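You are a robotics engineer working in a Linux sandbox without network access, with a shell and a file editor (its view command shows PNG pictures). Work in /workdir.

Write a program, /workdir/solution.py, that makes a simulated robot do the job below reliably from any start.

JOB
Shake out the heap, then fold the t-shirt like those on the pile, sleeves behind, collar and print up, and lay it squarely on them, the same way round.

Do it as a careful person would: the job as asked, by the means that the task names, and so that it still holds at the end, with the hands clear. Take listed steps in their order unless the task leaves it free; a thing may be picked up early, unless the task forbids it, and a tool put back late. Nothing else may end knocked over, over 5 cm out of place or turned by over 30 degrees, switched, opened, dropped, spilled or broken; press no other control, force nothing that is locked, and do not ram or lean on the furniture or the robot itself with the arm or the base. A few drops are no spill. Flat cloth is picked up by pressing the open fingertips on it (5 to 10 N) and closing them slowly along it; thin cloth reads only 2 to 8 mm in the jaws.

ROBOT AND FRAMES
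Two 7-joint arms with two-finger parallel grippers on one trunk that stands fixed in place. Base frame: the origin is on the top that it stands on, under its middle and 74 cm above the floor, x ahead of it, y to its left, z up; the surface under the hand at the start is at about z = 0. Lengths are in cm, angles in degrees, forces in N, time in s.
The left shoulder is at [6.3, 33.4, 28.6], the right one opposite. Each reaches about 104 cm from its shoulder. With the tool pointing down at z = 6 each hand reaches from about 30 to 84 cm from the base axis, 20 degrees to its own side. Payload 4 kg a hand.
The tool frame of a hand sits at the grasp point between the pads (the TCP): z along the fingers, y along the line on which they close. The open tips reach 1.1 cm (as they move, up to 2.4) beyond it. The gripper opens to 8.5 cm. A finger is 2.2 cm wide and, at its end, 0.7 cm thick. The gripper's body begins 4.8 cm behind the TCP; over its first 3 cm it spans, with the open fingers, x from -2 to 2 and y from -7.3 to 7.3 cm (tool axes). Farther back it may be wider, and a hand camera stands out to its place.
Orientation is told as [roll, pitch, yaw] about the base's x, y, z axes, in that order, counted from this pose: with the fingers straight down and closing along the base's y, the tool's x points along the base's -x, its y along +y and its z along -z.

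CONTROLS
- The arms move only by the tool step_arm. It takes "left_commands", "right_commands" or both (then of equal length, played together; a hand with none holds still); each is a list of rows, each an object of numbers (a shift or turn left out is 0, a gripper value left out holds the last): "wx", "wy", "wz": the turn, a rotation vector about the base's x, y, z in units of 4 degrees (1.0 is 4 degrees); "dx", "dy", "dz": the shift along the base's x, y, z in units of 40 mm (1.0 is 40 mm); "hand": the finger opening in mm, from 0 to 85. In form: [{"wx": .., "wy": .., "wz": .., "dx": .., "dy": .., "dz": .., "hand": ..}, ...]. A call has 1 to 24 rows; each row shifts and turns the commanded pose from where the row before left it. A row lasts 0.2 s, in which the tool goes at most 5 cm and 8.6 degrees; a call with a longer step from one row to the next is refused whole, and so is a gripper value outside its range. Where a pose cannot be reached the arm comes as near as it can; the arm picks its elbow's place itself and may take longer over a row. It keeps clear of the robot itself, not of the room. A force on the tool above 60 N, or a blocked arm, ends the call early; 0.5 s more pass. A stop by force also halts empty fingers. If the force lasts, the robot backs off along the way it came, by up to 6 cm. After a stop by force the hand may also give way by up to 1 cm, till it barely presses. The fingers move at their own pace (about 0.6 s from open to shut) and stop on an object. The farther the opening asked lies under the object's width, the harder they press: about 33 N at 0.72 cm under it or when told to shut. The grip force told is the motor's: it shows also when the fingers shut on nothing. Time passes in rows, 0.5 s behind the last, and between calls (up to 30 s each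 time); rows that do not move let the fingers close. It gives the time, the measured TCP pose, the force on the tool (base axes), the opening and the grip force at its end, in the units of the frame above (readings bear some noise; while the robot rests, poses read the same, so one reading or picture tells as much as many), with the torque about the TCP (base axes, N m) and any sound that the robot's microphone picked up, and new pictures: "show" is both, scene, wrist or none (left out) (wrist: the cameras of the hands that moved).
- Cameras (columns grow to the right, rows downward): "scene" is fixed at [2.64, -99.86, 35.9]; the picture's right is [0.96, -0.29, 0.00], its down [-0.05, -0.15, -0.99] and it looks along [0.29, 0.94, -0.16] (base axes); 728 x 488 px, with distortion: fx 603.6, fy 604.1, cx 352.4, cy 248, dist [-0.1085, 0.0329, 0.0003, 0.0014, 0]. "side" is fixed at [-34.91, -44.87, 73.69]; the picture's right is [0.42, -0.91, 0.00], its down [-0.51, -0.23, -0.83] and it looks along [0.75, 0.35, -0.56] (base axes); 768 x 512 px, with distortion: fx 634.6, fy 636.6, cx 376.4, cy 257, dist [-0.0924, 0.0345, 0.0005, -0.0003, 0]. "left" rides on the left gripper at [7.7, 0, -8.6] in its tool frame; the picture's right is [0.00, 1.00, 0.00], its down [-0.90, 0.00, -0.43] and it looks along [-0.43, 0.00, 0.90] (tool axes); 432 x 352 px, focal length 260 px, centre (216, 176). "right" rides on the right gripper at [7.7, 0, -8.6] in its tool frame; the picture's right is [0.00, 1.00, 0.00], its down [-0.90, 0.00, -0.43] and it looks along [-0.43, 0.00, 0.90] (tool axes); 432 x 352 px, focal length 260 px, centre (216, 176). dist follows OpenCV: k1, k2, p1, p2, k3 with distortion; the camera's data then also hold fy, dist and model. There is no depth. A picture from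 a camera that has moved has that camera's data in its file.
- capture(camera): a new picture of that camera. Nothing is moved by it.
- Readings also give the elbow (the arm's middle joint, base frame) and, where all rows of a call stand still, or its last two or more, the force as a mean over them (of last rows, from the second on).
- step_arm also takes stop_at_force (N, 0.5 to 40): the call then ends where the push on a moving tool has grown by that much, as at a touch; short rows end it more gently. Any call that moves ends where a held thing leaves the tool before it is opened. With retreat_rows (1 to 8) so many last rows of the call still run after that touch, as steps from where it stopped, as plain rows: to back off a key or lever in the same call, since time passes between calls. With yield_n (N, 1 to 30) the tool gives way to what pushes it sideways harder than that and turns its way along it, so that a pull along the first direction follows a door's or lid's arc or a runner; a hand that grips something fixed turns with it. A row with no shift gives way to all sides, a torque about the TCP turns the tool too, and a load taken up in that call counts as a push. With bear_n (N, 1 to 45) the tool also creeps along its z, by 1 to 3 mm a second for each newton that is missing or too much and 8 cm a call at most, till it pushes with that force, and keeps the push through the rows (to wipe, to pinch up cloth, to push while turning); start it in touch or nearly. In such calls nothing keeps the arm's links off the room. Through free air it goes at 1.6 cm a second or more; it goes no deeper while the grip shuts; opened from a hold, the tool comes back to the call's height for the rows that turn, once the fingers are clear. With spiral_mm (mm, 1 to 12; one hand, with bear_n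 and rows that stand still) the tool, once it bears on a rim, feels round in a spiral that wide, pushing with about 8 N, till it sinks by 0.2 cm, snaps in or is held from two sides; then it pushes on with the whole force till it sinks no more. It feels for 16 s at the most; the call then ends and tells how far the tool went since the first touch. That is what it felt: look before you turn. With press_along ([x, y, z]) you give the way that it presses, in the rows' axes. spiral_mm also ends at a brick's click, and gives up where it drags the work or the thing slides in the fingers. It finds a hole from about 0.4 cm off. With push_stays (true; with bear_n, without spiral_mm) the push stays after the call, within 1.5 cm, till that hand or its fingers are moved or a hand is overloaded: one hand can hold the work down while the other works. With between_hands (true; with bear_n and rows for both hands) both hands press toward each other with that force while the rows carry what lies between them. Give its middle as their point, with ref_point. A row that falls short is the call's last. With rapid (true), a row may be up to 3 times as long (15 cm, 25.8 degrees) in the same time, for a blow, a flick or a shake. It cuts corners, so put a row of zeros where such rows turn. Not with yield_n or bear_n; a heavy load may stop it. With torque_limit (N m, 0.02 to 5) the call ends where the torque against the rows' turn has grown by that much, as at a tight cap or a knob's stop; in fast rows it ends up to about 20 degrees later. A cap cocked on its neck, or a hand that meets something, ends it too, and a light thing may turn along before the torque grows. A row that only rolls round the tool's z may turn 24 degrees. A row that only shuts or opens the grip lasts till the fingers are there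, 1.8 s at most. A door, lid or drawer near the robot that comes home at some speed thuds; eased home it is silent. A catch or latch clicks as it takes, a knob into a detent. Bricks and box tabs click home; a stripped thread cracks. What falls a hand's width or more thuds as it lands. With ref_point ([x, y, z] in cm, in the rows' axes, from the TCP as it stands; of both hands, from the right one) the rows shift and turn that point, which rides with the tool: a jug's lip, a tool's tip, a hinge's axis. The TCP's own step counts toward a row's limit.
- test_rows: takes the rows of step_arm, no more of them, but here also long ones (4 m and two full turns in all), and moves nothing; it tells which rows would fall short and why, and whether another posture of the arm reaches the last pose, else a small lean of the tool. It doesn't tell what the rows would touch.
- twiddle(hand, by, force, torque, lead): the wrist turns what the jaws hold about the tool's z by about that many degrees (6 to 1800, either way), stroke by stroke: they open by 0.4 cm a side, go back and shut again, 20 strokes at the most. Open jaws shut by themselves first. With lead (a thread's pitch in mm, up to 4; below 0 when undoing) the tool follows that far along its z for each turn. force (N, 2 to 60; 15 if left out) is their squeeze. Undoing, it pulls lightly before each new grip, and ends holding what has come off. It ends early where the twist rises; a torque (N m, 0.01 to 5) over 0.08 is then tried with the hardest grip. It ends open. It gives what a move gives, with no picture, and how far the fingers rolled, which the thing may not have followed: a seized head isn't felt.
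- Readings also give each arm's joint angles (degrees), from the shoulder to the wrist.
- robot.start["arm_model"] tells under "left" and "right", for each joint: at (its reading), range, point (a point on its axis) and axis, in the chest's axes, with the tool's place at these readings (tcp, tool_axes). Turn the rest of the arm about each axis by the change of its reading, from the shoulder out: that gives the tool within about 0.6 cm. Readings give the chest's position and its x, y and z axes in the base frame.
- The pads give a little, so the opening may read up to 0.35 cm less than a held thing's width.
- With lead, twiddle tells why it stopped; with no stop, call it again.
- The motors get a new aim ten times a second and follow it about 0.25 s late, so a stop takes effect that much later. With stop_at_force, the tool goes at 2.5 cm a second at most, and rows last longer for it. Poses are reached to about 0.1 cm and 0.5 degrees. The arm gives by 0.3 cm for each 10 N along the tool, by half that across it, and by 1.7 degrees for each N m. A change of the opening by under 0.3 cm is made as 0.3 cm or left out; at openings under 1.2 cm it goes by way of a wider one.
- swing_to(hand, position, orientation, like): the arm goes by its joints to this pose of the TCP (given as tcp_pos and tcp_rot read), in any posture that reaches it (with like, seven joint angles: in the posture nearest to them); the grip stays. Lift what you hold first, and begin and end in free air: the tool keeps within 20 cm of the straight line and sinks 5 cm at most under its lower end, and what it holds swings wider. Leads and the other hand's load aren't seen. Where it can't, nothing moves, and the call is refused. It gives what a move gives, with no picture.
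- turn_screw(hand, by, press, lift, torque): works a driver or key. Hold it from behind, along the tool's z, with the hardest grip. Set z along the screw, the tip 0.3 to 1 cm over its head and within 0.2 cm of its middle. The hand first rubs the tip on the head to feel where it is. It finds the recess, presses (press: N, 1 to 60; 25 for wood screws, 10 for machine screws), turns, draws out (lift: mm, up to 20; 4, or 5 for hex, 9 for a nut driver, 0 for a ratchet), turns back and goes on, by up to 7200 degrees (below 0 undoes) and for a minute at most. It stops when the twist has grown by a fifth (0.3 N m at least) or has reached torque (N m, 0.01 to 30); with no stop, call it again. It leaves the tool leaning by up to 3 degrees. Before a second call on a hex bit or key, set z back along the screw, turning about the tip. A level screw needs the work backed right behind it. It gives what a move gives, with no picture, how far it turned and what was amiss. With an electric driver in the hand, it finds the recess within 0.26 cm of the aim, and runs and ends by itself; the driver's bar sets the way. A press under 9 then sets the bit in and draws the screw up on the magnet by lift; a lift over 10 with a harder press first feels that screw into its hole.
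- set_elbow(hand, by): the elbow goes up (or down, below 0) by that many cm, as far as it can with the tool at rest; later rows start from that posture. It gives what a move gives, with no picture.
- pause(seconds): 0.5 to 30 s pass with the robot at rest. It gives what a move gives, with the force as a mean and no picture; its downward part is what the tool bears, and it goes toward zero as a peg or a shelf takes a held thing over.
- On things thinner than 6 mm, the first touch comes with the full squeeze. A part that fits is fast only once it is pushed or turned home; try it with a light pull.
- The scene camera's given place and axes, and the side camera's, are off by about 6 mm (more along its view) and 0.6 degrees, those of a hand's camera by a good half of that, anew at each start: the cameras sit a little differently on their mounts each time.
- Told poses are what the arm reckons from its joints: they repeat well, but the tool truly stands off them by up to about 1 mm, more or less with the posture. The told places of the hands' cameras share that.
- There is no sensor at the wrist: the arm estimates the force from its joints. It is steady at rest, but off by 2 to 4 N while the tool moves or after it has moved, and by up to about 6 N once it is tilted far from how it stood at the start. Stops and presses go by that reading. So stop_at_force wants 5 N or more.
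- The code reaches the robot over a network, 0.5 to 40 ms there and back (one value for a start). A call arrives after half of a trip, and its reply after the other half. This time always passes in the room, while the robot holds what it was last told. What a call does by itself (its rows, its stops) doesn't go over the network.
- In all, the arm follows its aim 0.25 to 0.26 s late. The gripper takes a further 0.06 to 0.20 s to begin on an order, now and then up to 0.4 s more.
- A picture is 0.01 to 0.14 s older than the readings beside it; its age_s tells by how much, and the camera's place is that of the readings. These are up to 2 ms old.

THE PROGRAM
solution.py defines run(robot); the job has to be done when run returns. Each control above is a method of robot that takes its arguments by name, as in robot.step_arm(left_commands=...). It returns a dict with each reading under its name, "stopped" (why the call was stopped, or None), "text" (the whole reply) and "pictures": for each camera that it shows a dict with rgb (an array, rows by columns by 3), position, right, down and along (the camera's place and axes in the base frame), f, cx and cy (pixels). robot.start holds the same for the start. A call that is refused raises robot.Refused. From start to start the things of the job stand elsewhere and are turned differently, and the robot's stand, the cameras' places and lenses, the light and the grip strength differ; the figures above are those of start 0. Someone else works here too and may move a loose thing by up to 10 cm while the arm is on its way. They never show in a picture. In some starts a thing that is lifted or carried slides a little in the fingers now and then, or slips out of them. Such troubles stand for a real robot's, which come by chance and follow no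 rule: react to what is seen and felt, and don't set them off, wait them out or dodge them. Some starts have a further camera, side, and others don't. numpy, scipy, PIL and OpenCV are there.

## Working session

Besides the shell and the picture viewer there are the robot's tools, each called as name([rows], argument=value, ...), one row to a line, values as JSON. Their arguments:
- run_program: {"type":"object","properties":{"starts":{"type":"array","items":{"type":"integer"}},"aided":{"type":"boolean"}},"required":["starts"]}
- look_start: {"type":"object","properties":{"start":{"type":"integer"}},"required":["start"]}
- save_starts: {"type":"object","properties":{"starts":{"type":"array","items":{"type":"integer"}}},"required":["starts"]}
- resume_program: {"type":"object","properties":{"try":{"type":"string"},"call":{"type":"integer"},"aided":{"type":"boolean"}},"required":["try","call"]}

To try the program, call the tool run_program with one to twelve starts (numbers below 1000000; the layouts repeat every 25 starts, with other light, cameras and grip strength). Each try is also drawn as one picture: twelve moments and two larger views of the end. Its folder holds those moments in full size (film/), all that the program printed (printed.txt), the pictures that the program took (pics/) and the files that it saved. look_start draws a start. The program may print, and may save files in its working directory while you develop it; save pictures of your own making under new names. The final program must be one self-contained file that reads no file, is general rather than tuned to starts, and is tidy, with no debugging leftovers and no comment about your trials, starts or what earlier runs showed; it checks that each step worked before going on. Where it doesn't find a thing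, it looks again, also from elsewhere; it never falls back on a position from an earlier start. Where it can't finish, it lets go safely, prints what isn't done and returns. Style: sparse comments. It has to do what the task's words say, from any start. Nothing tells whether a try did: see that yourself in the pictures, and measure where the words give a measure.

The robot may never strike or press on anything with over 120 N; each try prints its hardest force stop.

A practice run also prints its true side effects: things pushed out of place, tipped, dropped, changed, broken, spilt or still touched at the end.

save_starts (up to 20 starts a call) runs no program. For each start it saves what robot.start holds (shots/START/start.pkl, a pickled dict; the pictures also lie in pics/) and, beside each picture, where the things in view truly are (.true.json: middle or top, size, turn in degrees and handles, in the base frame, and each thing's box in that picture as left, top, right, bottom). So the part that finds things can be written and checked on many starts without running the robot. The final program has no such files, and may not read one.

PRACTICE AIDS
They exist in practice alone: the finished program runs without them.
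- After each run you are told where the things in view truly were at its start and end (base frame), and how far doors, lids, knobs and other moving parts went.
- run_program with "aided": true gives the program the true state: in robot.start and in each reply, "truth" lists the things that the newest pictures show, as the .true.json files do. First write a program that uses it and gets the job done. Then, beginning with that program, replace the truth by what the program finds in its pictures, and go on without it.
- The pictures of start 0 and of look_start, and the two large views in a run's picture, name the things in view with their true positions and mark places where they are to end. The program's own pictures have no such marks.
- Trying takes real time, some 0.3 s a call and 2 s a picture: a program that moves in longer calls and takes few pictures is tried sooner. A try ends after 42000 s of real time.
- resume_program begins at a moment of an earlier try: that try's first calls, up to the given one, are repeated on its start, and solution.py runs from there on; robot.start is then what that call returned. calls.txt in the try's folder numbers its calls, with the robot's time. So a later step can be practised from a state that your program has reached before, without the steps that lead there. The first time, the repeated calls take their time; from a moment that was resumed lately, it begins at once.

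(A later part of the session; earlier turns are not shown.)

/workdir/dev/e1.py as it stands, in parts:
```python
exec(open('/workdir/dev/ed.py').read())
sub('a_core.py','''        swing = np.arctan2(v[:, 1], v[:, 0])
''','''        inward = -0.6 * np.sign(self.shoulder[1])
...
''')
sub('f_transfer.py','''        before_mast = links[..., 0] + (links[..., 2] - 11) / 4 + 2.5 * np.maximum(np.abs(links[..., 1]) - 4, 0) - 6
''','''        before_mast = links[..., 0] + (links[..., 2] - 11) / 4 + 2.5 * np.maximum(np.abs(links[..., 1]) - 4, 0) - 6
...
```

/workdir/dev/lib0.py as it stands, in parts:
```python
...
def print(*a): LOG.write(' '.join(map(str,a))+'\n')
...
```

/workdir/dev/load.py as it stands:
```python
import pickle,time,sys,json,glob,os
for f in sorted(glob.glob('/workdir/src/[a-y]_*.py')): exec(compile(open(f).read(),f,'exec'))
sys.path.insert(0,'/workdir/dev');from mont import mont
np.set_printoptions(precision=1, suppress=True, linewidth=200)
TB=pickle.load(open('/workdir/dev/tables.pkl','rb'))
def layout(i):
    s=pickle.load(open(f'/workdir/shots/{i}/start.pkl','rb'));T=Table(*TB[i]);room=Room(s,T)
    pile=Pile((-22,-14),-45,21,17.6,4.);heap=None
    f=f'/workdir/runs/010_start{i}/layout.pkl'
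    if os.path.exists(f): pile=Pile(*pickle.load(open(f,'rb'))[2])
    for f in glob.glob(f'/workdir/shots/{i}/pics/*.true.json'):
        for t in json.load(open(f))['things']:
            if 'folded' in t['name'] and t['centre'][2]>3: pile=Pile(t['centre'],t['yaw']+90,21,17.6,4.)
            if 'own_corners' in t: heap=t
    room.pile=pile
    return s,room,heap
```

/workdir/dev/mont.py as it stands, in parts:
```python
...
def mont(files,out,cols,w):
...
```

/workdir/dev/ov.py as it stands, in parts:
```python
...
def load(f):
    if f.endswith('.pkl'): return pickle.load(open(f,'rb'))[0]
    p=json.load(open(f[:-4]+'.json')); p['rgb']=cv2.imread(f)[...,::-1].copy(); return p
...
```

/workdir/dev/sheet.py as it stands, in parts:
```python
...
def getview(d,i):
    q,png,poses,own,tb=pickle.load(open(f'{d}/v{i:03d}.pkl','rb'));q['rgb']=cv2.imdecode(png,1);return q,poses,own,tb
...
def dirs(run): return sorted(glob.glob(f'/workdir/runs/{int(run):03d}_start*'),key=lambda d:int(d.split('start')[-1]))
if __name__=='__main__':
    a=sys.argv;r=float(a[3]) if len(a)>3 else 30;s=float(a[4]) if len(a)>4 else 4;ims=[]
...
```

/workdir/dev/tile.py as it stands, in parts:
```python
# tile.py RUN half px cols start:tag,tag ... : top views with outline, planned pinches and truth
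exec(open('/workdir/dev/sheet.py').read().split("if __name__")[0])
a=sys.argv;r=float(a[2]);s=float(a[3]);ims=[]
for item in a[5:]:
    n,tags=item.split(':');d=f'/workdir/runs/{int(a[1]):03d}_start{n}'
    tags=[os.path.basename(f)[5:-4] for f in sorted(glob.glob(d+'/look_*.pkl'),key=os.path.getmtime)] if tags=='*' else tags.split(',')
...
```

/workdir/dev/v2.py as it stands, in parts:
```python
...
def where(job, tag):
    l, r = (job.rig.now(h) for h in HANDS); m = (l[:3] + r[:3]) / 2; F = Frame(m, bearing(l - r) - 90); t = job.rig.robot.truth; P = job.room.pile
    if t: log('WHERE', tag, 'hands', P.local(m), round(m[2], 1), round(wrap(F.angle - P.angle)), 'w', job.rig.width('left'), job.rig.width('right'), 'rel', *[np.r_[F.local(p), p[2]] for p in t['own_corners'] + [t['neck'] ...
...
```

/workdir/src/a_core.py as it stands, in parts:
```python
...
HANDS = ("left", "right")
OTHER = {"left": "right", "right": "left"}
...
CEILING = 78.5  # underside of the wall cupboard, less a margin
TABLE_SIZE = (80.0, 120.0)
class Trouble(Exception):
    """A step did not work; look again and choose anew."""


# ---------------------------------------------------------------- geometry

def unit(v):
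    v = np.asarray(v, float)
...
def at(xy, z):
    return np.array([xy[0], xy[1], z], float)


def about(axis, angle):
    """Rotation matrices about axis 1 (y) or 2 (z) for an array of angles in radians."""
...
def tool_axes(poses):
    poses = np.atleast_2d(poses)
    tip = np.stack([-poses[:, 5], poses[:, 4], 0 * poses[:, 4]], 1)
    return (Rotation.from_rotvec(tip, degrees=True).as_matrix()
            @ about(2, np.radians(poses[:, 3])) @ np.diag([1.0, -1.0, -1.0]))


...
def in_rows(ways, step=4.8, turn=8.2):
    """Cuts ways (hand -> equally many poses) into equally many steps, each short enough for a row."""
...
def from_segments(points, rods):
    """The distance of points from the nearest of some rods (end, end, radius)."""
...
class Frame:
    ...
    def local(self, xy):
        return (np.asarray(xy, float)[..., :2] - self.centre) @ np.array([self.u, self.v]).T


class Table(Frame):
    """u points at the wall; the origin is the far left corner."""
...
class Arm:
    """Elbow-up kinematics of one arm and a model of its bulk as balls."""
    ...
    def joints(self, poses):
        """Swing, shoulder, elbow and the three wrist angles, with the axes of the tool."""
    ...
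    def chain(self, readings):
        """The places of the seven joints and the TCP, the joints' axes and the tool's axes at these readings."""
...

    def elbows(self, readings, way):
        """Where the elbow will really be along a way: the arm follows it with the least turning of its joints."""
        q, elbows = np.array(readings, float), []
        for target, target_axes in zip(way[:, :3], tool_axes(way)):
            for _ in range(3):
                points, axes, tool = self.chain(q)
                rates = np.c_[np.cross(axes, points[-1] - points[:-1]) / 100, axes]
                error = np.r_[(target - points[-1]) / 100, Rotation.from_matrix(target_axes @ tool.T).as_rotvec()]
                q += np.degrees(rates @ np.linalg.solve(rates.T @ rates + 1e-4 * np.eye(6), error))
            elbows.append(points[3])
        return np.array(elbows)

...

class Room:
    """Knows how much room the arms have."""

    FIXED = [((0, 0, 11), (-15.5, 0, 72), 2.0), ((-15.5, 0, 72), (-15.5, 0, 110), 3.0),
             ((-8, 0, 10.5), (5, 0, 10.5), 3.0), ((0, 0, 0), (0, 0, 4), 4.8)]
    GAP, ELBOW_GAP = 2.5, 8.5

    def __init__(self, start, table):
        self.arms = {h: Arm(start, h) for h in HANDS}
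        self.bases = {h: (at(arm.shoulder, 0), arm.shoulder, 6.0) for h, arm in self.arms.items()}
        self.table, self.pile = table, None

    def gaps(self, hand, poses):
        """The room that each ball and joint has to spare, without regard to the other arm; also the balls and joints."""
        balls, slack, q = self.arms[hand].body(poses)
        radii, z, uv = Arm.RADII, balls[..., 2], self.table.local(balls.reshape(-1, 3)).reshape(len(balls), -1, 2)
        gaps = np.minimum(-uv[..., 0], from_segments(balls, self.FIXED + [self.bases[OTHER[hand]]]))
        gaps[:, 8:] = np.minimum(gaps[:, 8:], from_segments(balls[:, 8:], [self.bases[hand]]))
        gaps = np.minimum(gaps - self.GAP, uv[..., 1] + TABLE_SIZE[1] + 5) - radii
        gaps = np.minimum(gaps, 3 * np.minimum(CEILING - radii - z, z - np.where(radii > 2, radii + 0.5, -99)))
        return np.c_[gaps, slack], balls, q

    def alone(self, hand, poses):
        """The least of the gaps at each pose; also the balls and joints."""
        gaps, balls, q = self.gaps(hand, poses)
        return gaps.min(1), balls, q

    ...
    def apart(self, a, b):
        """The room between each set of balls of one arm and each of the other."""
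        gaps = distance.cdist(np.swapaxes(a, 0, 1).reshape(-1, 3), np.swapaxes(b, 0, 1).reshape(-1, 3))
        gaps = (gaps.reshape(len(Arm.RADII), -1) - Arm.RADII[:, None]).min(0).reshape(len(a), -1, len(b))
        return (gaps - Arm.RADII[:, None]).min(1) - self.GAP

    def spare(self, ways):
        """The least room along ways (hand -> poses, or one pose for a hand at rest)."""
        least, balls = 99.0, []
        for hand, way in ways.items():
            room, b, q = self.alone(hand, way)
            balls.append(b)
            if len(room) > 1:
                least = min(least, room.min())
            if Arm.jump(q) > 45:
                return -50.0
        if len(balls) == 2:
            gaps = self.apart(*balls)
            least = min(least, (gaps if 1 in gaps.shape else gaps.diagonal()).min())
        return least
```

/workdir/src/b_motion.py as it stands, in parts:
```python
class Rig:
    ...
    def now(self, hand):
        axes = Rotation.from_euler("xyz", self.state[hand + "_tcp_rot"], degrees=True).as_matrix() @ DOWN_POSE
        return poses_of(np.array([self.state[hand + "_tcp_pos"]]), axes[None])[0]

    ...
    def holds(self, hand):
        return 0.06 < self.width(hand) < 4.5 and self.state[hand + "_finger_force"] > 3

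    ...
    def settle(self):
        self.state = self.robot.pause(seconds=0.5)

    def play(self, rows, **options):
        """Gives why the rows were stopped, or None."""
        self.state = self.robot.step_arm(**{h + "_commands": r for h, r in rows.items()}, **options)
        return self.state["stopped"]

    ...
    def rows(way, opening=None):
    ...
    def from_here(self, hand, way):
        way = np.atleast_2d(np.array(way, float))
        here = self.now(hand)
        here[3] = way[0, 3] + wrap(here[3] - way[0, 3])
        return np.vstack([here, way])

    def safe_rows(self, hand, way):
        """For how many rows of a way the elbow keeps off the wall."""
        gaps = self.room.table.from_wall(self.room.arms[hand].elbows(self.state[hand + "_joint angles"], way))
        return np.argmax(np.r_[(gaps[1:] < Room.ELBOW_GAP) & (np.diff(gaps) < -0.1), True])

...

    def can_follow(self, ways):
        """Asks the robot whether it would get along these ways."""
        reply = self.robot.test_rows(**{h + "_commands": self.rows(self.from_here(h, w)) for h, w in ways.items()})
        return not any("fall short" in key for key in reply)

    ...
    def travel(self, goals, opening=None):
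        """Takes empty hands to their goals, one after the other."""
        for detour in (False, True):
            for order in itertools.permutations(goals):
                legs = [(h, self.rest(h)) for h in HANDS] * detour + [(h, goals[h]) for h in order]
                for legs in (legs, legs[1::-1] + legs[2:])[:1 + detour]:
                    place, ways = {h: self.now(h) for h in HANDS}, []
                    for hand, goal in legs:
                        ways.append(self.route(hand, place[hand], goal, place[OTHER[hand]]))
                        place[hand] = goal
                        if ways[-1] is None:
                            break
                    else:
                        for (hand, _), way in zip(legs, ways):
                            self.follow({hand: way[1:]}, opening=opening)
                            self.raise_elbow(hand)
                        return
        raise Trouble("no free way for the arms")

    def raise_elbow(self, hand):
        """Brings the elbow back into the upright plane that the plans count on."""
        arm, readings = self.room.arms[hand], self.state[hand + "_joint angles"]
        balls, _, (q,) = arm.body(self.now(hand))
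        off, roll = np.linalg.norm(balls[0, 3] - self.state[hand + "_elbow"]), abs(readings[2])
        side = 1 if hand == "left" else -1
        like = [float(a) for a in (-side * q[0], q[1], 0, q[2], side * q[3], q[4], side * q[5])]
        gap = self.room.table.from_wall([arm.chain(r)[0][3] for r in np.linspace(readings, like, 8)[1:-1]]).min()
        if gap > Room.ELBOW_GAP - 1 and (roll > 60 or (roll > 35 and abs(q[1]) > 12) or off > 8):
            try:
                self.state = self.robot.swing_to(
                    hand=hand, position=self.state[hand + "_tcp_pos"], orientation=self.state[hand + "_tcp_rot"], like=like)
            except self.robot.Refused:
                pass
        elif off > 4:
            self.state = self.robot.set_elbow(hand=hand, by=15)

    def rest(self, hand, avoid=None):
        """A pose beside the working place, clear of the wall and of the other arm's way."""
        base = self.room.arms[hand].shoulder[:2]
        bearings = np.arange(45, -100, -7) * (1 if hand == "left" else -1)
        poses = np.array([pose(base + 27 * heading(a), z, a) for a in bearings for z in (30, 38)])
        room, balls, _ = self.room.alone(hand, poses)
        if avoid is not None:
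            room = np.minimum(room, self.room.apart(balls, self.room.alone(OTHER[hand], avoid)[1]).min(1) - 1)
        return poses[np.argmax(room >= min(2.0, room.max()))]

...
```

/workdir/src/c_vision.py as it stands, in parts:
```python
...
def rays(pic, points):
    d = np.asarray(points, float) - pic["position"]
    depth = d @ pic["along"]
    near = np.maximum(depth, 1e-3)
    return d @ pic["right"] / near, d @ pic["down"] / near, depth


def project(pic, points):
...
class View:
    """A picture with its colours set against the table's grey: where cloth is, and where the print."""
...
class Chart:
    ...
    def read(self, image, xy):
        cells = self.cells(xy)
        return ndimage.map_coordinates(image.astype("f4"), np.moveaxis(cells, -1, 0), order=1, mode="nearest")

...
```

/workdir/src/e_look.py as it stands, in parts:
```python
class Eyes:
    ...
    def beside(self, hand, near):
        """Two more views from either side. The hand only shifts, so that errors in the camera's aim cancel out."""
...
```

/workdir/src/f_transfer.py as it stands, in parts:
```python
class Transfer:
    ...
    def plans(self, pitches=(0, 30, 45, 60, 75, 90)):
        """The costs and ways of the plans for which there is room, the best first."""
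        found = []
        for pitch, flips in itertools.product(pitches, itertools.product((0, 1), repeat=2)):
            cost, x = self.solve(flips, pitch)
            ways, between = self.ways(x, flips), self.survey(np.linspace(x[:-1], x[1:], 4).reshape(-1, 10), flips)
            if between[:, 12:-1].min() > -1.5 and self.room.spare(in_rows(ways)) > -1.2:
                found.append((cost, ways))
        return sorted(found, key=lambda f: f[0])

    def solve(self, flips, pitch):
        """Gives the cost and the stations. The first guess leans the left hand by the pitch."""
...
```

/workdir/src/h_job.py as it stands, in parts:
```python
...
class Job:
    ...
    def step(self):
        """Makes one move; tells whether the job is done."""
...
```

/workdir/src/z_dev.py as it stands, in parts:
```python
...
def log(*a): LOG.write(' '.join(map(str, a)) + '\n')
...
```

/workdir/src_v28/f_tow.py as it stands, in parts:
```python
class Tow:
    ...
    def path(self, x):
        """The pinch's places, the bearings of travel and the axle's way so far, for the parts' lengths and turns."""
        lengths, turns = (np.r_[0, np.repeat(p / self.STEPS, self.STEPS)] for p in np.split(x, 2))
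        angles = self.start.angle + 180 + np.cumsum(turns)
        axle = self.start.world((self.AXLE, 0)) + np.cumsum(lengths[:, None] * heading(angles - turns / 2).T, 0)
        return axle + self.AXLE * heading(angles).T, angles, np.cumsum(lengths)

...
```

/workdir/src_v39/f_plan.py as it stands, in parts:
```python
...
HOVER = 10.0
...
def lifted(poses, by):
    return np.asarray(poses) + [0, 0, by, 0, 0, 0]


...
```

View /workdir/dev/a.png

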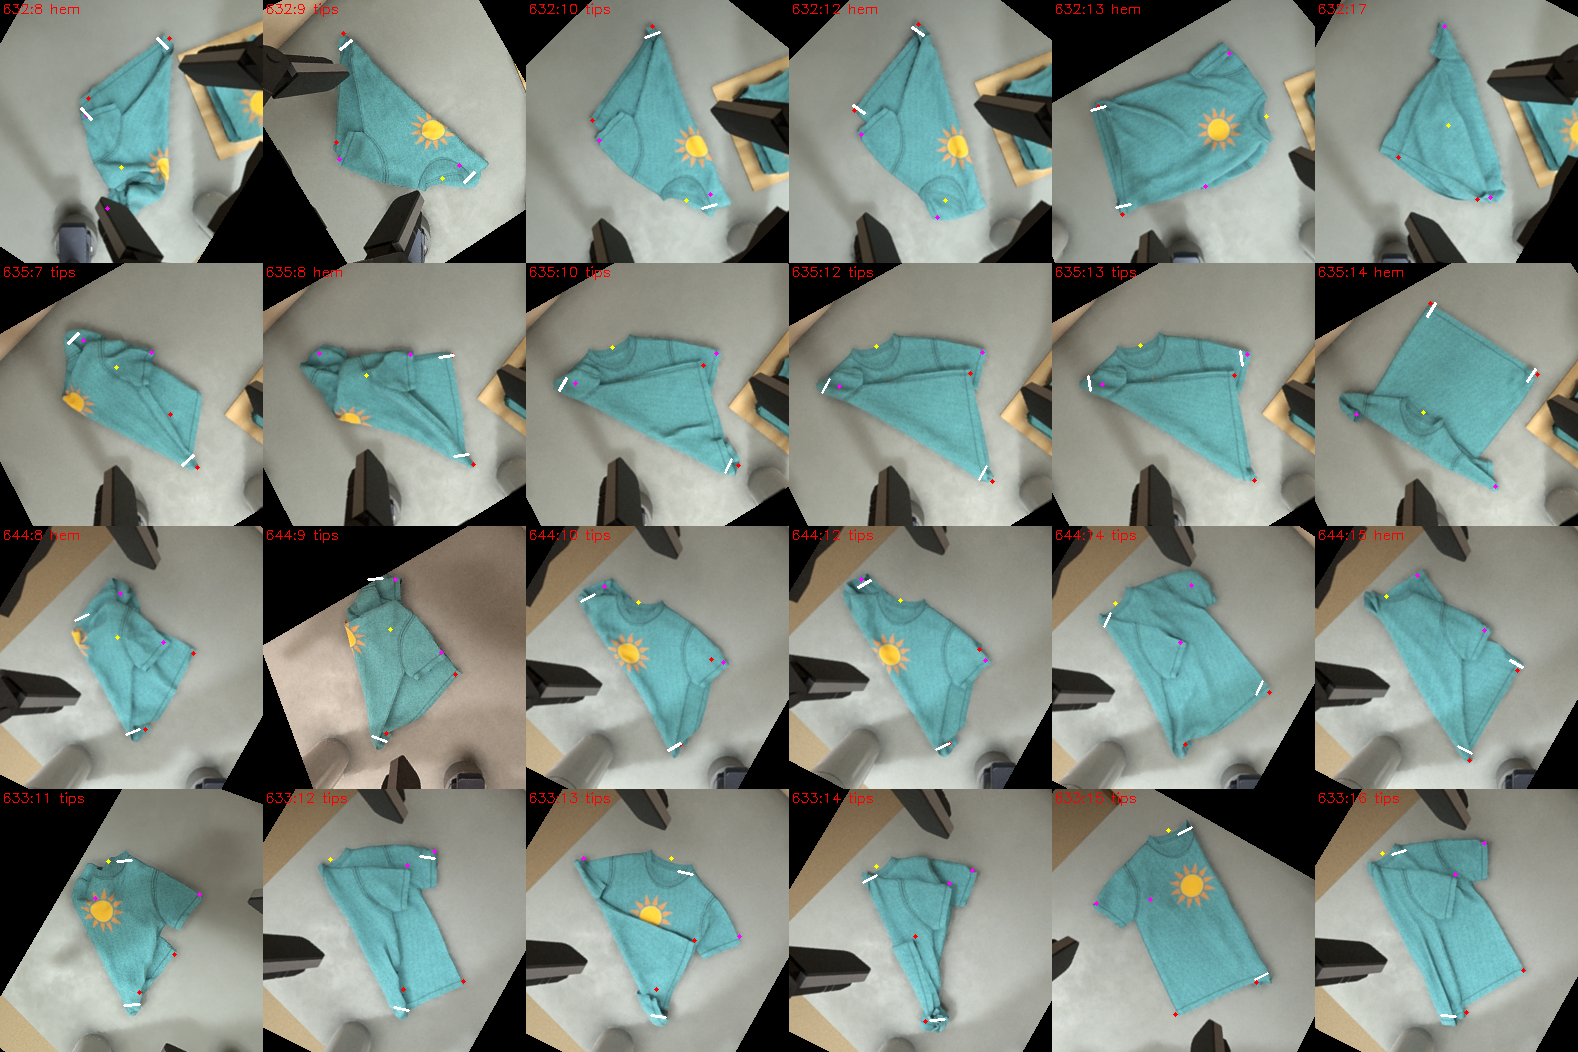

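```bash
cd /workdir && python3 dev/tile.py 41 24 6.5 5 628:4,5,6,7,e0 628:12,13,14,15,f0 635:2,3,4,5,e0 643:15,16,17,18,f0 649:2,3,4,5 && grep -h HALVED runs/041_start649/log.txt runs/041_start636/log.txt; grep PILE runs/041_start649/log.txt
```

```text
HALVED False None [17.7 21.4 93.8] [-0.8 -0.5]
HALVED True (array([44.9,  1.1]), -61) [23.6 16.8 97.2] [-1.8  0.4]
HALVED True (array([43.9, 13.2]), 87) [20.3 16.3 92.3] [-2.7 -0.3]
HALVED True (array([38.2, 12.7]), 109) [21.6 16.3 95.8] [-2.5  0.4]
PILE [-19.3 -12.3] [-56.7  22.5  18.6   4.6]
PILE [-19.3 -12.3] [-56.   22.5  18.5   4.8]
```

View /workdir/dev/a.png

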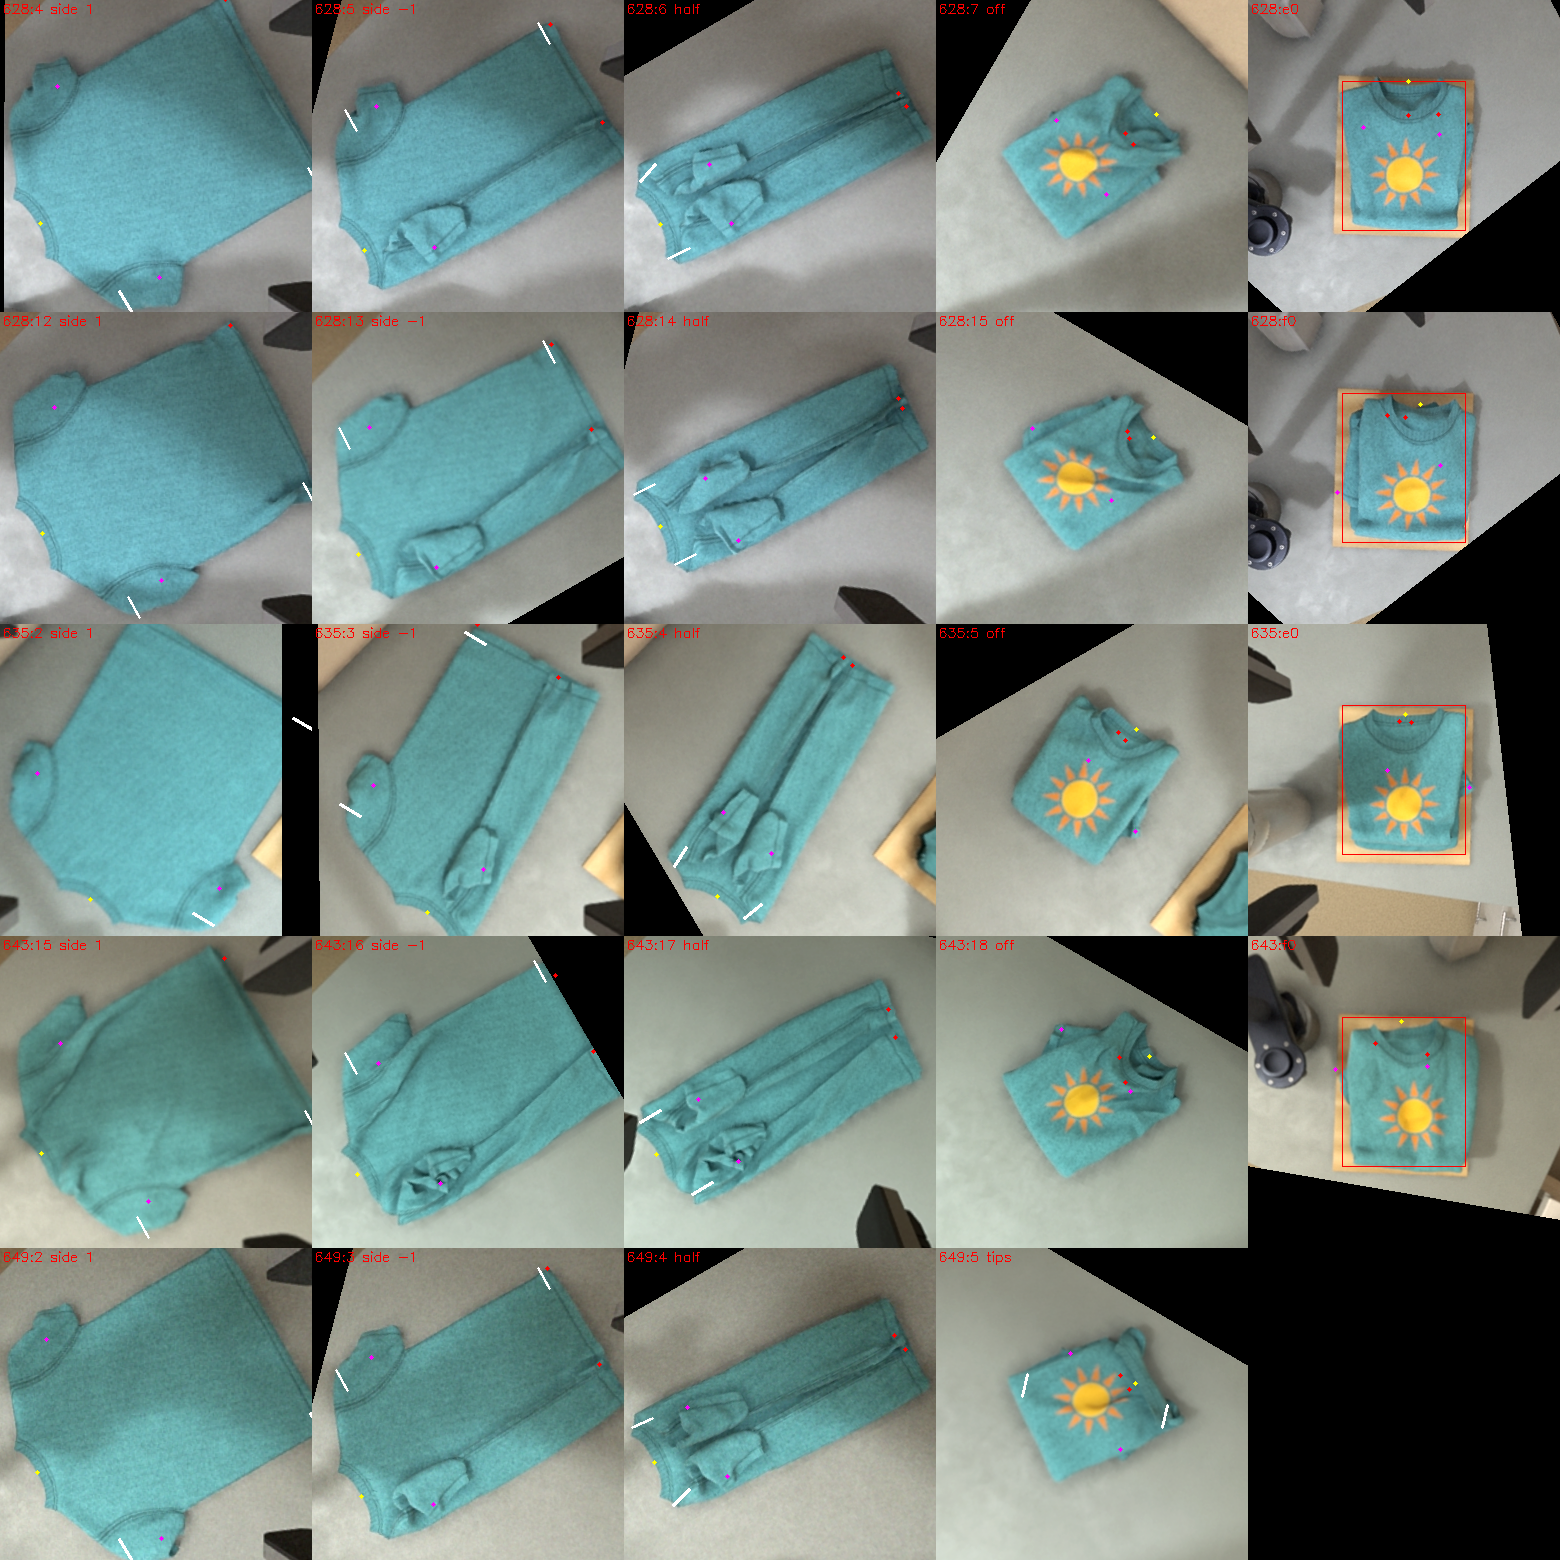

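```bash
cd /workdir && cat dev/sheet.py | head -30; cat > dev/endv.py <<'E'
# endv.py RUN starts [letter]: crops of the slanted end views
exec(open('/workdir/dev/sheet.py').read().split("if __name__")[0])
a=sys.argv;ims=[];L=a[3] if len(a)>3 else 'e'
for n in a[2].split(','):
    d=f'/workdir/runs/{int(a[1]):03d}_start{n}'
    for k in '012':
        if not os.path.exists(f'{d}/look_{L}{k}.pkl'): continue
        i,t,c=pickle.load(open(f'{d}/look_{L}{k}.pkl','rb'));pic=getview(d,i)[0]
        p=at(c,6);u,v=project(pic,p);kk=pic['f']*17/rays(pic,p)[2]
        M=np.array([[kk/130,0,u-kk],[0,kk/130,v-kk]],'f4')
        im=cv2.warpAffine(pic['rgb'][...,::-1],M,(260,260),flags=cv2.WARP_INVERSE_MAP|cv2.INTER_CUBIC)
        im=np.clip(im*(205/max(np.percentile(im,97),1)),0,255).astype('u1')
        cv2.putText(im,f'{n}:{L}{k}',(2,13),0,.45,(0,0,255),1);ims.append(im)
mont(ims,'/workdir/dev/a.png',6,260)
E
python3 dev/endv.py 41 625,627,628,632,635,636,638,643,644
```

```text
# sheet.py RUN tags(comma) [half-size cm] [px per cm] [cols] [starts]: top views at the looks
exec(open('/workdir/dev/load.py').read())
def getview(d,i):
    q,png,poses,own,tb=pickle.load(open(f'{d}/v{i:03d}.pkl','rb'));q['rgb']=cv2.imdecode(png,1);return q,poses,own,tb
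def top(pic,c,r,s,z=0.4,ang=0):
    g=np.arange(r,-r,-1/s);P=Frame(c,ang).world(np.stack(np.meshgrid(g,g,indexing='ij'),-1))
    return np.nan_to_num(sample(pic,pic['rgb'].astype('f4'),np.dstack([P,np.full(P.shape[:2],z)])))[...,::-1].astype('u1').copy()
def dirs(run): return sorted(glob.glob(f'/workdir/runs/{int(run):03d}_start*'),key=lambda d:int(d.split('start')[-1]))
if __name__=='__main__':
    a=sys.argv;r=float(a[3]) if len(a)>3 else 30;s=float(a[4]) if len(a)>4 else 4;ims=[]
    for d in dirs(a[1]):
        if len(a)>6 and d.split('start')[-1] not in a[6].split(','): continue
        for tag in a[2].split(','):
            f=f'{d}/look_{tag}.pkl'
            if not os.path.exists(f): continue
            i,t,c=pickle.load(open(f,'rb'));im=top(getview(d,i)[0],c,r,s)
            im=np.clip(im*(200/max(np.percentile(im,97),1)),0,255).astype('u1')
            for k,p in enumerate(t.get('own_corners',[])+[t.get('neck',[0,0,0])]): cv2.circle(im,(int((r-p[1]+c[1])*s),int((r-p[0]+c[0])*s)),2,[(0,0,255),(255,0,255),(0,255,255)][k//2],-1)
            cv2.putText(im,d.split('start')[-1]+':'+tag,(2,14),0,.5,(0,0,255),1);ims.append(im)
    mont(ims,'/workdir/dev/a.png',int(a[5]) if len(a)>5 else 6,ims[0].shape[1])
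```

View /workdir/dev/a.png

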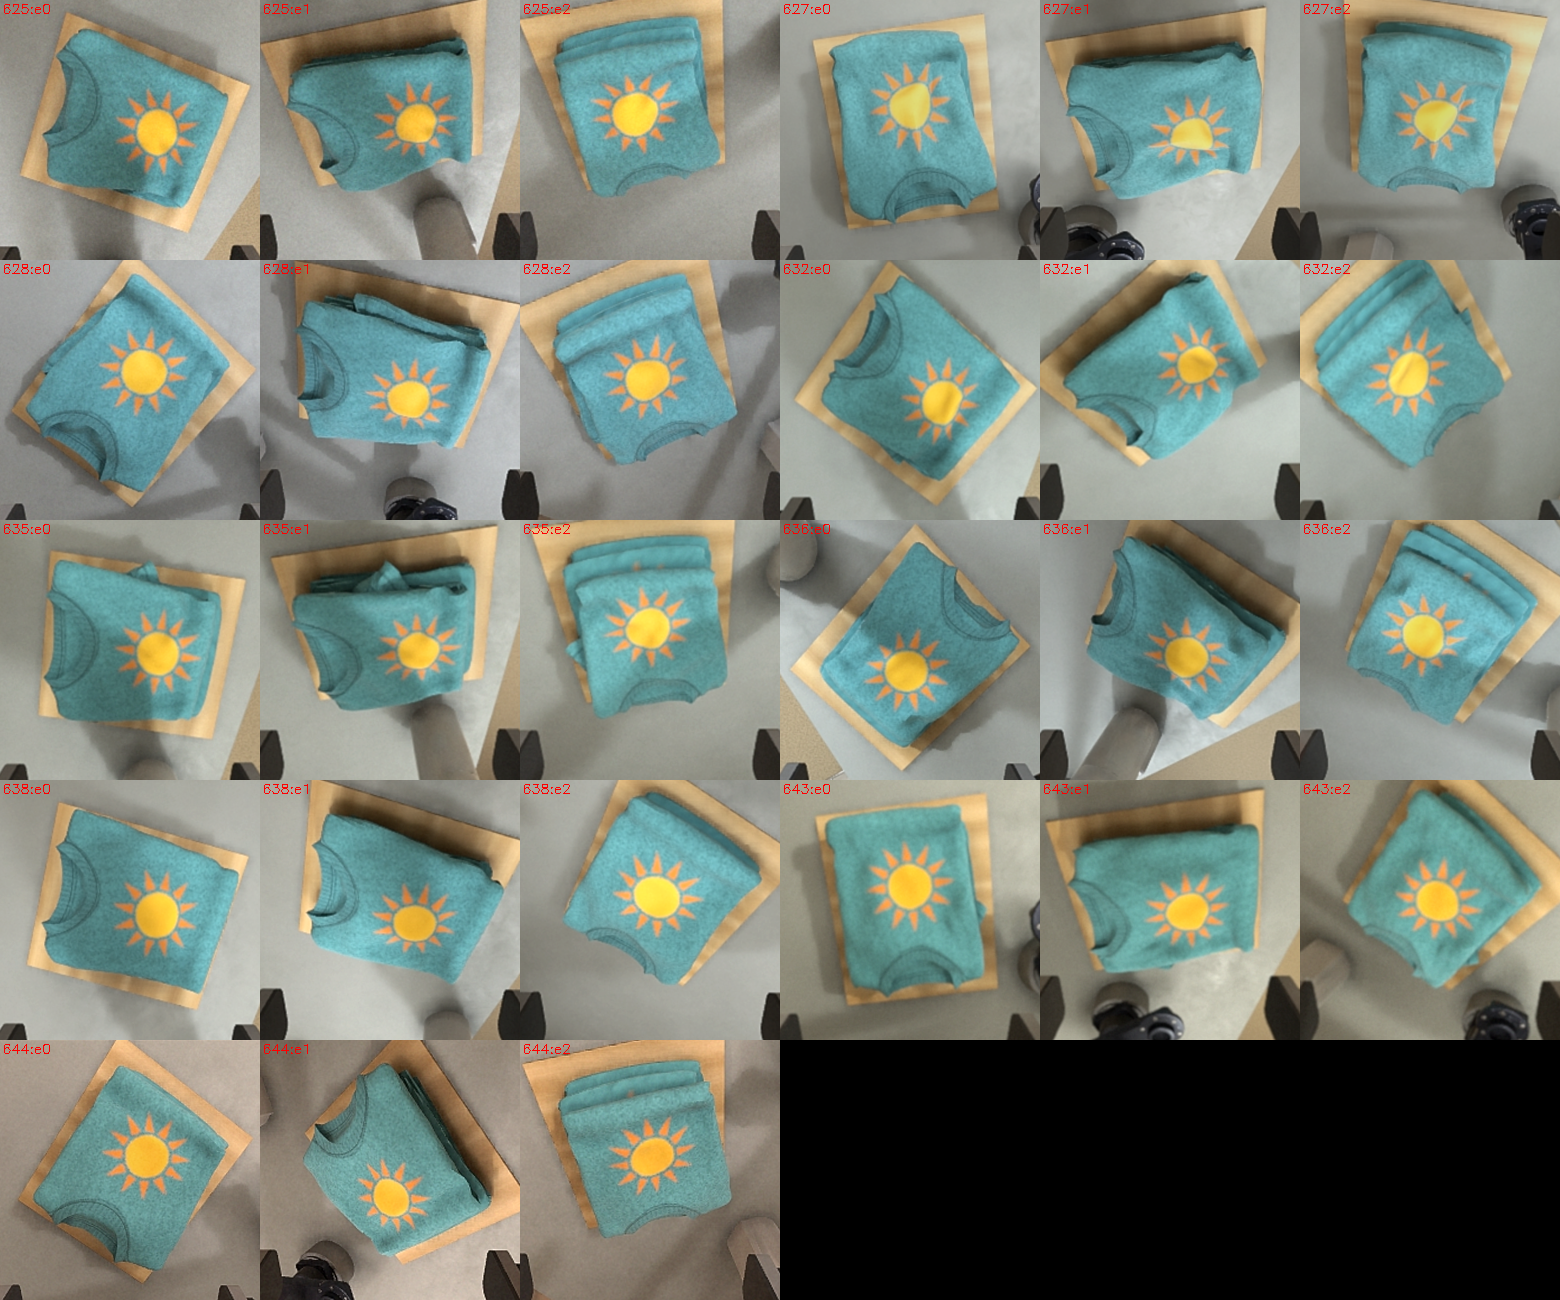

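```bash
cd /workdir && cp -r src src_v41 && cat > dev/p1.py <<'E'
import sys;sys.path.insert(0,'/workdir/dev');from ed import *
sub('a_core.py','''    """A step did not work; look again and choose anew."""
''','''    """A step did not work; look again and choose anew."""


class NoWay(Trouble):
    """The arms cannot get to where they are wanted; nothing has moved."""
''')
cut('a_core.py','    def elbows(self, readings, way):','class Room:','''    def drift(self, readings, way):
        """The upper arm's roll and the elbow's real place along a way: the arm follows it with the least turning."""
        q, rolls, elbows = np.array(readings, float), [], []
        for target, target_axes in zip(way[:, :3], tool_axes(way)):
            for _ in range(3):
                points, axes, tool = self.chain(q)
                rates = np.c_[np.cross(axes, points[-1] - points[:-1]) / 100, axes]
                error = np.r_[(target - points[-1]) / 100, Rotation.from_matrix(target_axes @ tool.T).as_rotvec()]
                q += np.degrees(rates @ np.linalg.solve(rates.T @ rates + 1e-4 * np.eye(6), error))
            rolls.append(abs(q[2]))
            elbows.append(points[3])
        return np.array(rolls), np.array(elbows)

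    def upright(self, hand_pose):
        """The seven readings with which the elbow stands in the upright plane."""
        (q,), side = self.joints(hand_pose)[0], np.sign(self.shoulder[1])
        return np.array([-side * q[0], q[1], 0, q[2], side * q[3], q[4], side * q[5]])

    def balls(self, elbows, tcps, axes):
        hand = tcps[:, None] + np.swapaxes(axes @ self.HAND[:, :3].T, 1, 2)
        upper = self.shoulder + self.UPPER[:, None] * (elbows - self.shoulder)[:, None]
        fore = elbows[:, None] + self.FORE[:, None] * (hand[:, 0] - elbows)[:, None]
        return np.concatenate([upper, fore, hand], 1)

    def body(self, poses):
        """The balls' centres and the joints' slack, counted so that it compares with a clearance in cm."""
        poses = np.atleast_2d(poses)
        q, axes = self.joints(poses)
        r = np.radians(q)
        balls = self.balls(self.shoulder + self.upper * (about(2, r[:, 0]) @ about(1, r[:, 1]))[:, :, 2], poses[:, :3], axes)
        wrist = balls[:, 7] - self.shoulder
        slack = np.minimum(q - self.LIMITS[0], self.LIMITS[1] - q) * 0.6
        stretch = self.upper + self.fore - 1.0 - np.linalg.norm(wrist, axis=1)
        return balls, np.c_[slack, stretch, np.hypot(wrist[:, 0], wrist[:, 1]) - 8], q


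''')
cut('a_core.py','    def gaps(self, hand, poses):','    def alone(self','''    def clearance(self, hand, balls):
        """The room that each ball has to spare, without regard to the other arm."""
        radii, z, uv = Arm.RADII, balls[..., 2], self.table.local(balls.reshape(-1, 3)).reshape(len(balls), -1, 2)
        gaps = np.minimum(-uv[..., 0], from_segments(balls, self.FIXED + [self.bases[OTHER[hand]]]))
        gaps[:, 8:] = np.minimum(gaps[:, 8:], from_segments(balls[:, 8:], [self.bases[hand]]))
        gaps = np.minimum(gaps - self.GAP, uv[..., 1] + TABLE_SIZE[1] + 5) - radii
        return np.minimum(gaps, 3 * np.minimum(CEILING - radii - z, z - np.where(radii > 2, radii + 0.5, -99)))

    def gaps(self, hand, poses):
        """The clearances and the joints' slack at each pose; also the balls and joints."""
        balls, slack, q = self.arms[hand].body(poses)
        return np.c_[self.clearance(hand, balls), slack], balls, q

''')
sub('a_core.py','    GAP, ELBOW_GAP = 2.5, 8.5\n','    GAP = 2.5\n')
sub('a_core.py','''    def spare(self, ways):''','''    def beside(self, hand, balls, others):
        """The least room of an arm's balls at each step, with the other arm at rest or moving in step."""
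        gaps = self.apart(balls, others)
        return np.minimum(self.clearance(hand, balls).min(1), gaps[:, 0] if len(others) == 1 else gaps.diagonal())

    def spare(self, ways):''')
cut('b_motion.py','    def safe_rows(','    def can_follow(','''    def safe_rows(self, hand, ways):
        """For how many rows the elbow's drift neither winds the arm up nor takes it too near to something."""
        arm, way, room = self.room.arms[hand], ways[hand], self.room
        rolls, elbows = arm.drift(self.state[hand + "_joint angles"], way)
        others = room.arms[OTHER[hand]].body(ways.get(OTHER[hand], self.now(OTHER[hand])))[0]
        planned = arm.body(way)[0]
        gaps = room.beside(hand, arm.balls(elbows, way[:, :3], tool_axes(way)), others)
        off = np.linalg.norm(elbows - planned[:, 3], axis=1)
        near = (gaps < np.minimum(room.beside(hand, planned, others) - 1.2, 0.5)) & (np.gradient(gaps) < 0)
        return np.argmax(np.r_[(near & (off > 2.5))[1:] | (rolls[1:] > max(40, rolls[0] + 15)), True])

    def follow(self, ways, step=4.8, opening=None, tries=3):
        """Leads the hands along their ways together, also on past a slip, and checks that they got there."""
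        ways = in_rows({h: self.from_here(h, w) for h, w in ways.items()}, step)
        done, count = 0, len(next(iter(ways.values()))) - 1
        while done < count:
            size = int(np.ceil((count - done) / np.ceil((count - done) / 24)))
            part = {h: w[done:done + size + 1] for h, w in ways.items()}
            for hand in ways:
                if self.safe_rows(hand, part) < size:
                    self.raise_elbow(hand, 12)
            size = max(min(self.safe_rows(hand, part) for hand in ways), 1)
            stopped = self.play({h: self.rows(w[:size + 1], opening) for h, w in part.items()})
            if stopped:
                self.settle()
                if "left the tool" not in stopped:
                    raise Trouble(stopped)
            off = np.max([np.linalg.norm(w[:size + 1, :3] - self.now(h)[:3], axis=1) for h, w in part.items()], 0)
            if stopped or off[-1] > 1.5:
                if not tries:
                    raise Trouble("a hand fell short")
                for hand in HANDS:
                    self.raise_elbow(hand, 12)
                rest = {h: w[min(done + off.argmin() + 1, count):] for h, w in ways.items()}
                return self.follow(rest, step, opening, tries - 1)
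            done += size

''')
sub('b_motion.py','raise Trouble("no free way for the arms")','raise NoWay("no free way for the arms")')
cut('b_motion.py','    def raise_elbow(','    def rest(','''    def raise_elbow(self, hand, least=20):
        """Brings the elbow back into the upright plane that the plans count on, if a joint is off by so much."""
        arm, readings, here = self.room.arms[hand], self.state[hand + "_joint angles"], self.now(hand)
        like = arm.upright(here)
        if np.abs(like - readings).max() < least:
            return
        points, _, axes = map(np.array, zip(*map(arm.chain, np.linspace(readings, like, 15))))
        others = self.room.arms[OTHER[hand]].body(self.now(OTHER[hand]))[0]
        gaps = self.room.beside(hand, arm.balls(points[:, 3], points[:, 7], axes), others)
        wander = np.linalg.norm(points[:, 7] - np.linspace(points[0, 7], points[-1, 7], 15), axis=1).max()
        if wander < min(here[2] - 9, 1.0 if self.holds(hand) else 15) and gaps.min() > min(gaps[0], gaps[-1], 1) - 1:
            with contextlib.suppress(self.robot.Refused):
                self.state = self.robot.swing_to(hand=hand, position=self.state[hand + "_tcp_pos"],
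                                                 orientation=self.state[hand + "_tcp_rot"], like=like.tolist())
                return
        with contextlib.suppress(self.robot.Refused):
            self.state = self.robot.set_elbow(hand=hand, by=20)

''')
sub('f_transfer.py','''            if between[:, 12:-1].min() > -1.5 and self.room.spare(in_rows(ways)) > -1.2:
''','''            whole = in_rows({h: np.vstack([lifted(w[0], HOVER), w]) for h, w in ways.items()})
            if between[:, 12:-1].min() > -1.5 and self.room.spare(whole) > -1.2:
''')
E
python3 dev/p1.py && grep -n "ELBOW_GAP\|\.elbows(" src/*.py; python3 dev/t8.py 2>&1 | tail -16
```

```text
  mast 19.293694
left [-5, -36, 0, 108, -34, 103, 102] elbow [-18.7  31.4  62.6] model [-18.7  31.4  62.6] wrist [11.1 33.3 72.3] tcp [13.7 16.6 46.4] wall e/w [45.5 23.2] modelq [  3.7 -36.  108.  -33.8 102.3 100.9]
right [94, -7, -26, 93, 29, 104, -41] elbow [  7.  -38.4  70.3] model [  8.9 -37.1  70.3] wrist [ -9.3 -11.5  72. ] tcp [ 7.5 -8.7 46.2] wall e/w [77.2 69.5] modelq [125.5  -6.8  93.8 -31.1 106.7  45.9]
26.115907915399983 25.587765
left [101, 28, 1, 78, -8, 55, -126] elbow [ 2.8 13.5 65.7] model [ 2.4 13.6 65.7] wrist [ -3.1 -16.2  57.1] tcp [ -8.2 -25.6  28. ] wall e/w [60.8 43.6] modelq [-100.5   28.    78.    -7.3   54.9 -126.6]
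right [137, 14, -37, 103, -3, 82, 34] elbow [ -0.7 -25.8  69.5] model [ -1.6 -31.3  69.9] wrist [-29.5 -24.9  56.8] tcp [-21.6 -31.8  27.7] wall e/w [34.9 55.6] modelq [167.2  10.7 104.    9.3  83.  -42.9]
633 apart 12.316581142520112 (np.int64(26), np.int64(7)) mast 10.185496 18
left [101, 28, 0, 78, -9, 55, -125] elbow [ 2.8 13.5 65.7] model [ 2.2 13.6 65.7] wrist [ -3.6 -16.   57.1] tcp [ -9.5 -25.3  28.1] wall e/w [60.8 44. ] modelq [-101.2   28.    78.    -8.9   55.  -125.2]
right [147, 13, -24, 103, -4, 80, 38] elbow [ -1.4 -27.5  69.6] model [ -2.1 -31.1  69.8] wrist [-29.8 -24.6  56.5] tcp [-22.8 -30.7  27. ] wall e/w [34.2 56. ] modelq [166.8  11.4 103.6   8.2  80.6 -43.5]
633 apart 13.4448390373196 (np.int64(26), np.int64(7)) mast 9.90263 18
left [84, 27, -10, 79, -16, 67, 61] elbow [ 8.5 14.2 66.1] model [ 5.9 14.3 66.3] wrist [  5.7 -16.   57.7] tcp [ -4.7 -19.7  28.8] wall e/w [58.7 39.2] modelq [-90.4  26.4  79.3 -21.1  68.2  64.7]
right [123, 9, -50, 107, 6, 84, 39] elbow [  3.3 -27.5  70.2] model [  2.5 -32.2  70.5] wrist [-25.7 -25.9  58.2] tcp [-16.9 -27.3  28.5] wall e/w [32.7 54.2] modelq [167.3   4.8 108.2  -0.9  83.6 -46.6]
649 apart 12.96328308821667 (np.int64(26), np.int64(7)) mast 17.244802 32
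left [84, 27, -10, 79, -16, 67, 60] elbow [ 8.5 14.2 66.1] model [ 5.9 14.3 66.3] wrist [  5.7 -16.   57.7] tcp [ -4.7 -19.7  28.8] wall e/w [58.7 39.2] modelq [-90.4  26.4  79.3 -21.1  68.2  63.7]
right [158, 8, -10, 107, 3, 80, 46] elbow [  0.9 -30.3  70.3] model [  0.6 -31.7  70.3] wrist [-27.2 -25.3  57. ] tcp [-19.3 -26.1  27.1] wall e/w [32.4 55.6] modelq [167.    7.6 107.3  -1.9  79.9 -47.4]
649 apart 14.280886461831289 (np.int64(28), np.int64(5)) mast 17.244816 32
```

```bash
cd /workdir && grep -n "capture\|SURVEY\|END\|LOOK" runs/041_start627/log.txt | cut -c1-150 | sed -n 20,60p; ls runs/041_start627 | head -80 | tr '\n' ' '
```

```text
56:LOOK 1 area 404 sun 0 at [26.8 19.7] views 1 hems [6.8, 7.4] open 0.28 top 8.0
63:#57 capture right <genexpr>>view>picture
64:#58 capture left <genexpr>>view>picture
80:#73 capture left look_from>view>picture
83:#76 capture left look_from>view>picture
84:LOOK 2 area 938 sun 3 at [37.9 19.8] views 2 hems [1.4, 8.2] open 0.64 top 3.9
89:#80 capture right <genexpr>>view>picture
90:#81 capture left <genexpr>>view>picture
102:#92 capture right look_from>view>picture
103:LOOK 3 area 1403 sun 0 at [38.3 15.4] views 1 hems [1.6, 6.8] open 0.91 top 3.6
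108:#96 capture right <genexpr>>view>picture
109:#97 capture left <genexpr>>view>picture
120:#107 capture left look_from>view>picture
121:LOOK 4 area 1077 sun 0 at [41.1 15.5] views 1 hems [4.9, 6.0] open 0.73 top 4.6
126:#111 capture right <genexpr>>view>picture
127:#112 capture left <genexpr>>view>picture
137:#121 capture left look_from>view>picture
138:LOOK 5 area 702 sun 0 at [37.7 14.6] views 1 hems [] open 0.48 top 4.7
144:#126 capture right <genexpr>>view>picture
145:#127 capture left <genexpr>>view>picture
155:#136 capture left look_from>view>picture
156:LOOK 6 area 364 sun 37 at [42.   1.5] views 1 hems [] open 0.26 top 5.0
162:#141 capture right look_from>view>picture
165:#144 capture right beside>view>picture
170:#149 capture right beside>view>picture
178:#156 capture left look_from>view>picture
184:#162 capture right look_from>view>picture
188:#166 capture right look_from>view>picture
192:#170 capture right look_from>view>picture
197:#175 capture left <genexpr>>view>picture
198:#176 capture right <genexpr>>view>picture
211:#186 capture left look_from>view>picture
212:LOOK 7 area 362 sun 36 at [41.3  1.3] views 1 hems [] open 0.26 top 4.0
219:#192 capture right look_from>view>picture
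222:#195 capture right beside>view>picture
225:#198 capture right beside>view>picture
232:#204 capture left look_from>view>picture
240:#212 capture right look_from>view>picture
244:#216 capture right look_from>view>picture
247:#219 capture right look_from>view>picture
252:#224 capture left <genexpr>>view>picture
calls.txt film film.png log.txt look_0.pkl look_1.pkl look_10.pkl look_11.pkl look_12.pkl look_13.pkl look_14.pkl look_15.pkl look_16.pkl look_17.pkl look_18.pkl look_19.pkl look_2.pkl look_20.pkl look_3.pkl look_4.pkl look_5.pkl look_6.pkl look_7.pkl look_8.pkl look_9.pkl look_e0.pkl look_e1.pkl look_e2.pkl move_0.pkl move_1.pkl move_10.pkl move_11.pkl move_12.pkl move_13.pkl move_14.pkl move_15.pkl move_16.pkl move_17.pkl move_18.pkl move_19.pkl move_2.pkl move_20.pkl move_3.pkl move_4.pkl move_5.pkl move_6.pkl move_7.pkl move_8.pkl move_9.pkl pics pile.pkl printed.txt shape_0.pkl shape_1.pkl shape_10.pkl shape_11.pkl shape_12.pkl shape_13.pkl shape_14.pkl shape_15.pkl shape_16.pkl shape_17.pkl shape_18.pkl shape_19.pkl shape_2.pkl shape_20.pkl shape_3.pkl shape_4.pkl shape_5.pkl shape_6.pkl shape_7.pkl shape_8.pkl shape_9.pkl solution.py v000.pkl v001.pkl v002.pkl v003.pkl v004.pkl v005.pkl 
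```

```bash
cd /workdir && cat > dev/t11.py <<'E'
exec(open('/workdir/dev/sheet.py').read().split("if __name__")[0])
import re
d='/workdir/runs/041_start627';L=open(d+'/log.txt').read()
e0=pickle.load(open(d+'/look_e0.pkl','rb'))[0];st,room,_=layout(2);ims=[]
p=pickle.load(open(d+'/pile.pkl','rb'))
for i in range(e0-4,e0):
    q,poses,own,tb=getview(d,i);room.table=Table(*tb);v=View(q,room,poses,own)
    ims.append(q['rgb'][...,::-1].copy());ims.append((np.nan_to_num(v.layers[...,[0,1,1]])*255).astype('u1'))
    u,w=project(q,at(p['centre'],8));print(q['rgb'][int(w)-2:int(w)+2,int(u)-40:int(u)+40:8].mean(0).round())
mont(ims,'/workdir/dev/a.png',4,400)
E
python3 dev/t11.py | head -30
```

```text
[[160. 226. 220.]
 [145. 200. 194.]
 [237. 211. 161.]
 [228. 233. 194.]
 [230. 220. 186.]
 [188. 206. 172.]
 [238. 247. 211.]
 [251. 232. 161.]
 [172. 236. 229.]
 [164. 223. 218.]]
[[224. 152.  82.]
 [221. 177.  66.]
 [240. 204.  77.]
 [237. 198.  72.]
 [223. 175.  52.]
 [114. 128. 111.]
 [ 80. 123. 124.]
 [ 80. 130. 131.]
 [ 84. 136. 137.]
 [ 84. 136. 138.]]
[[108. 169. 174.]
 [197. 170. 132.]
 [243. 217.  98.]
 [246. 223. 103.]
 [243. 211.  90.]
 [161. 165. 133.]
 [164. 167. 147.]
 [187. 170. 140.]
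 [114. 180. 184.]
 [118. 183. 187.]]
```

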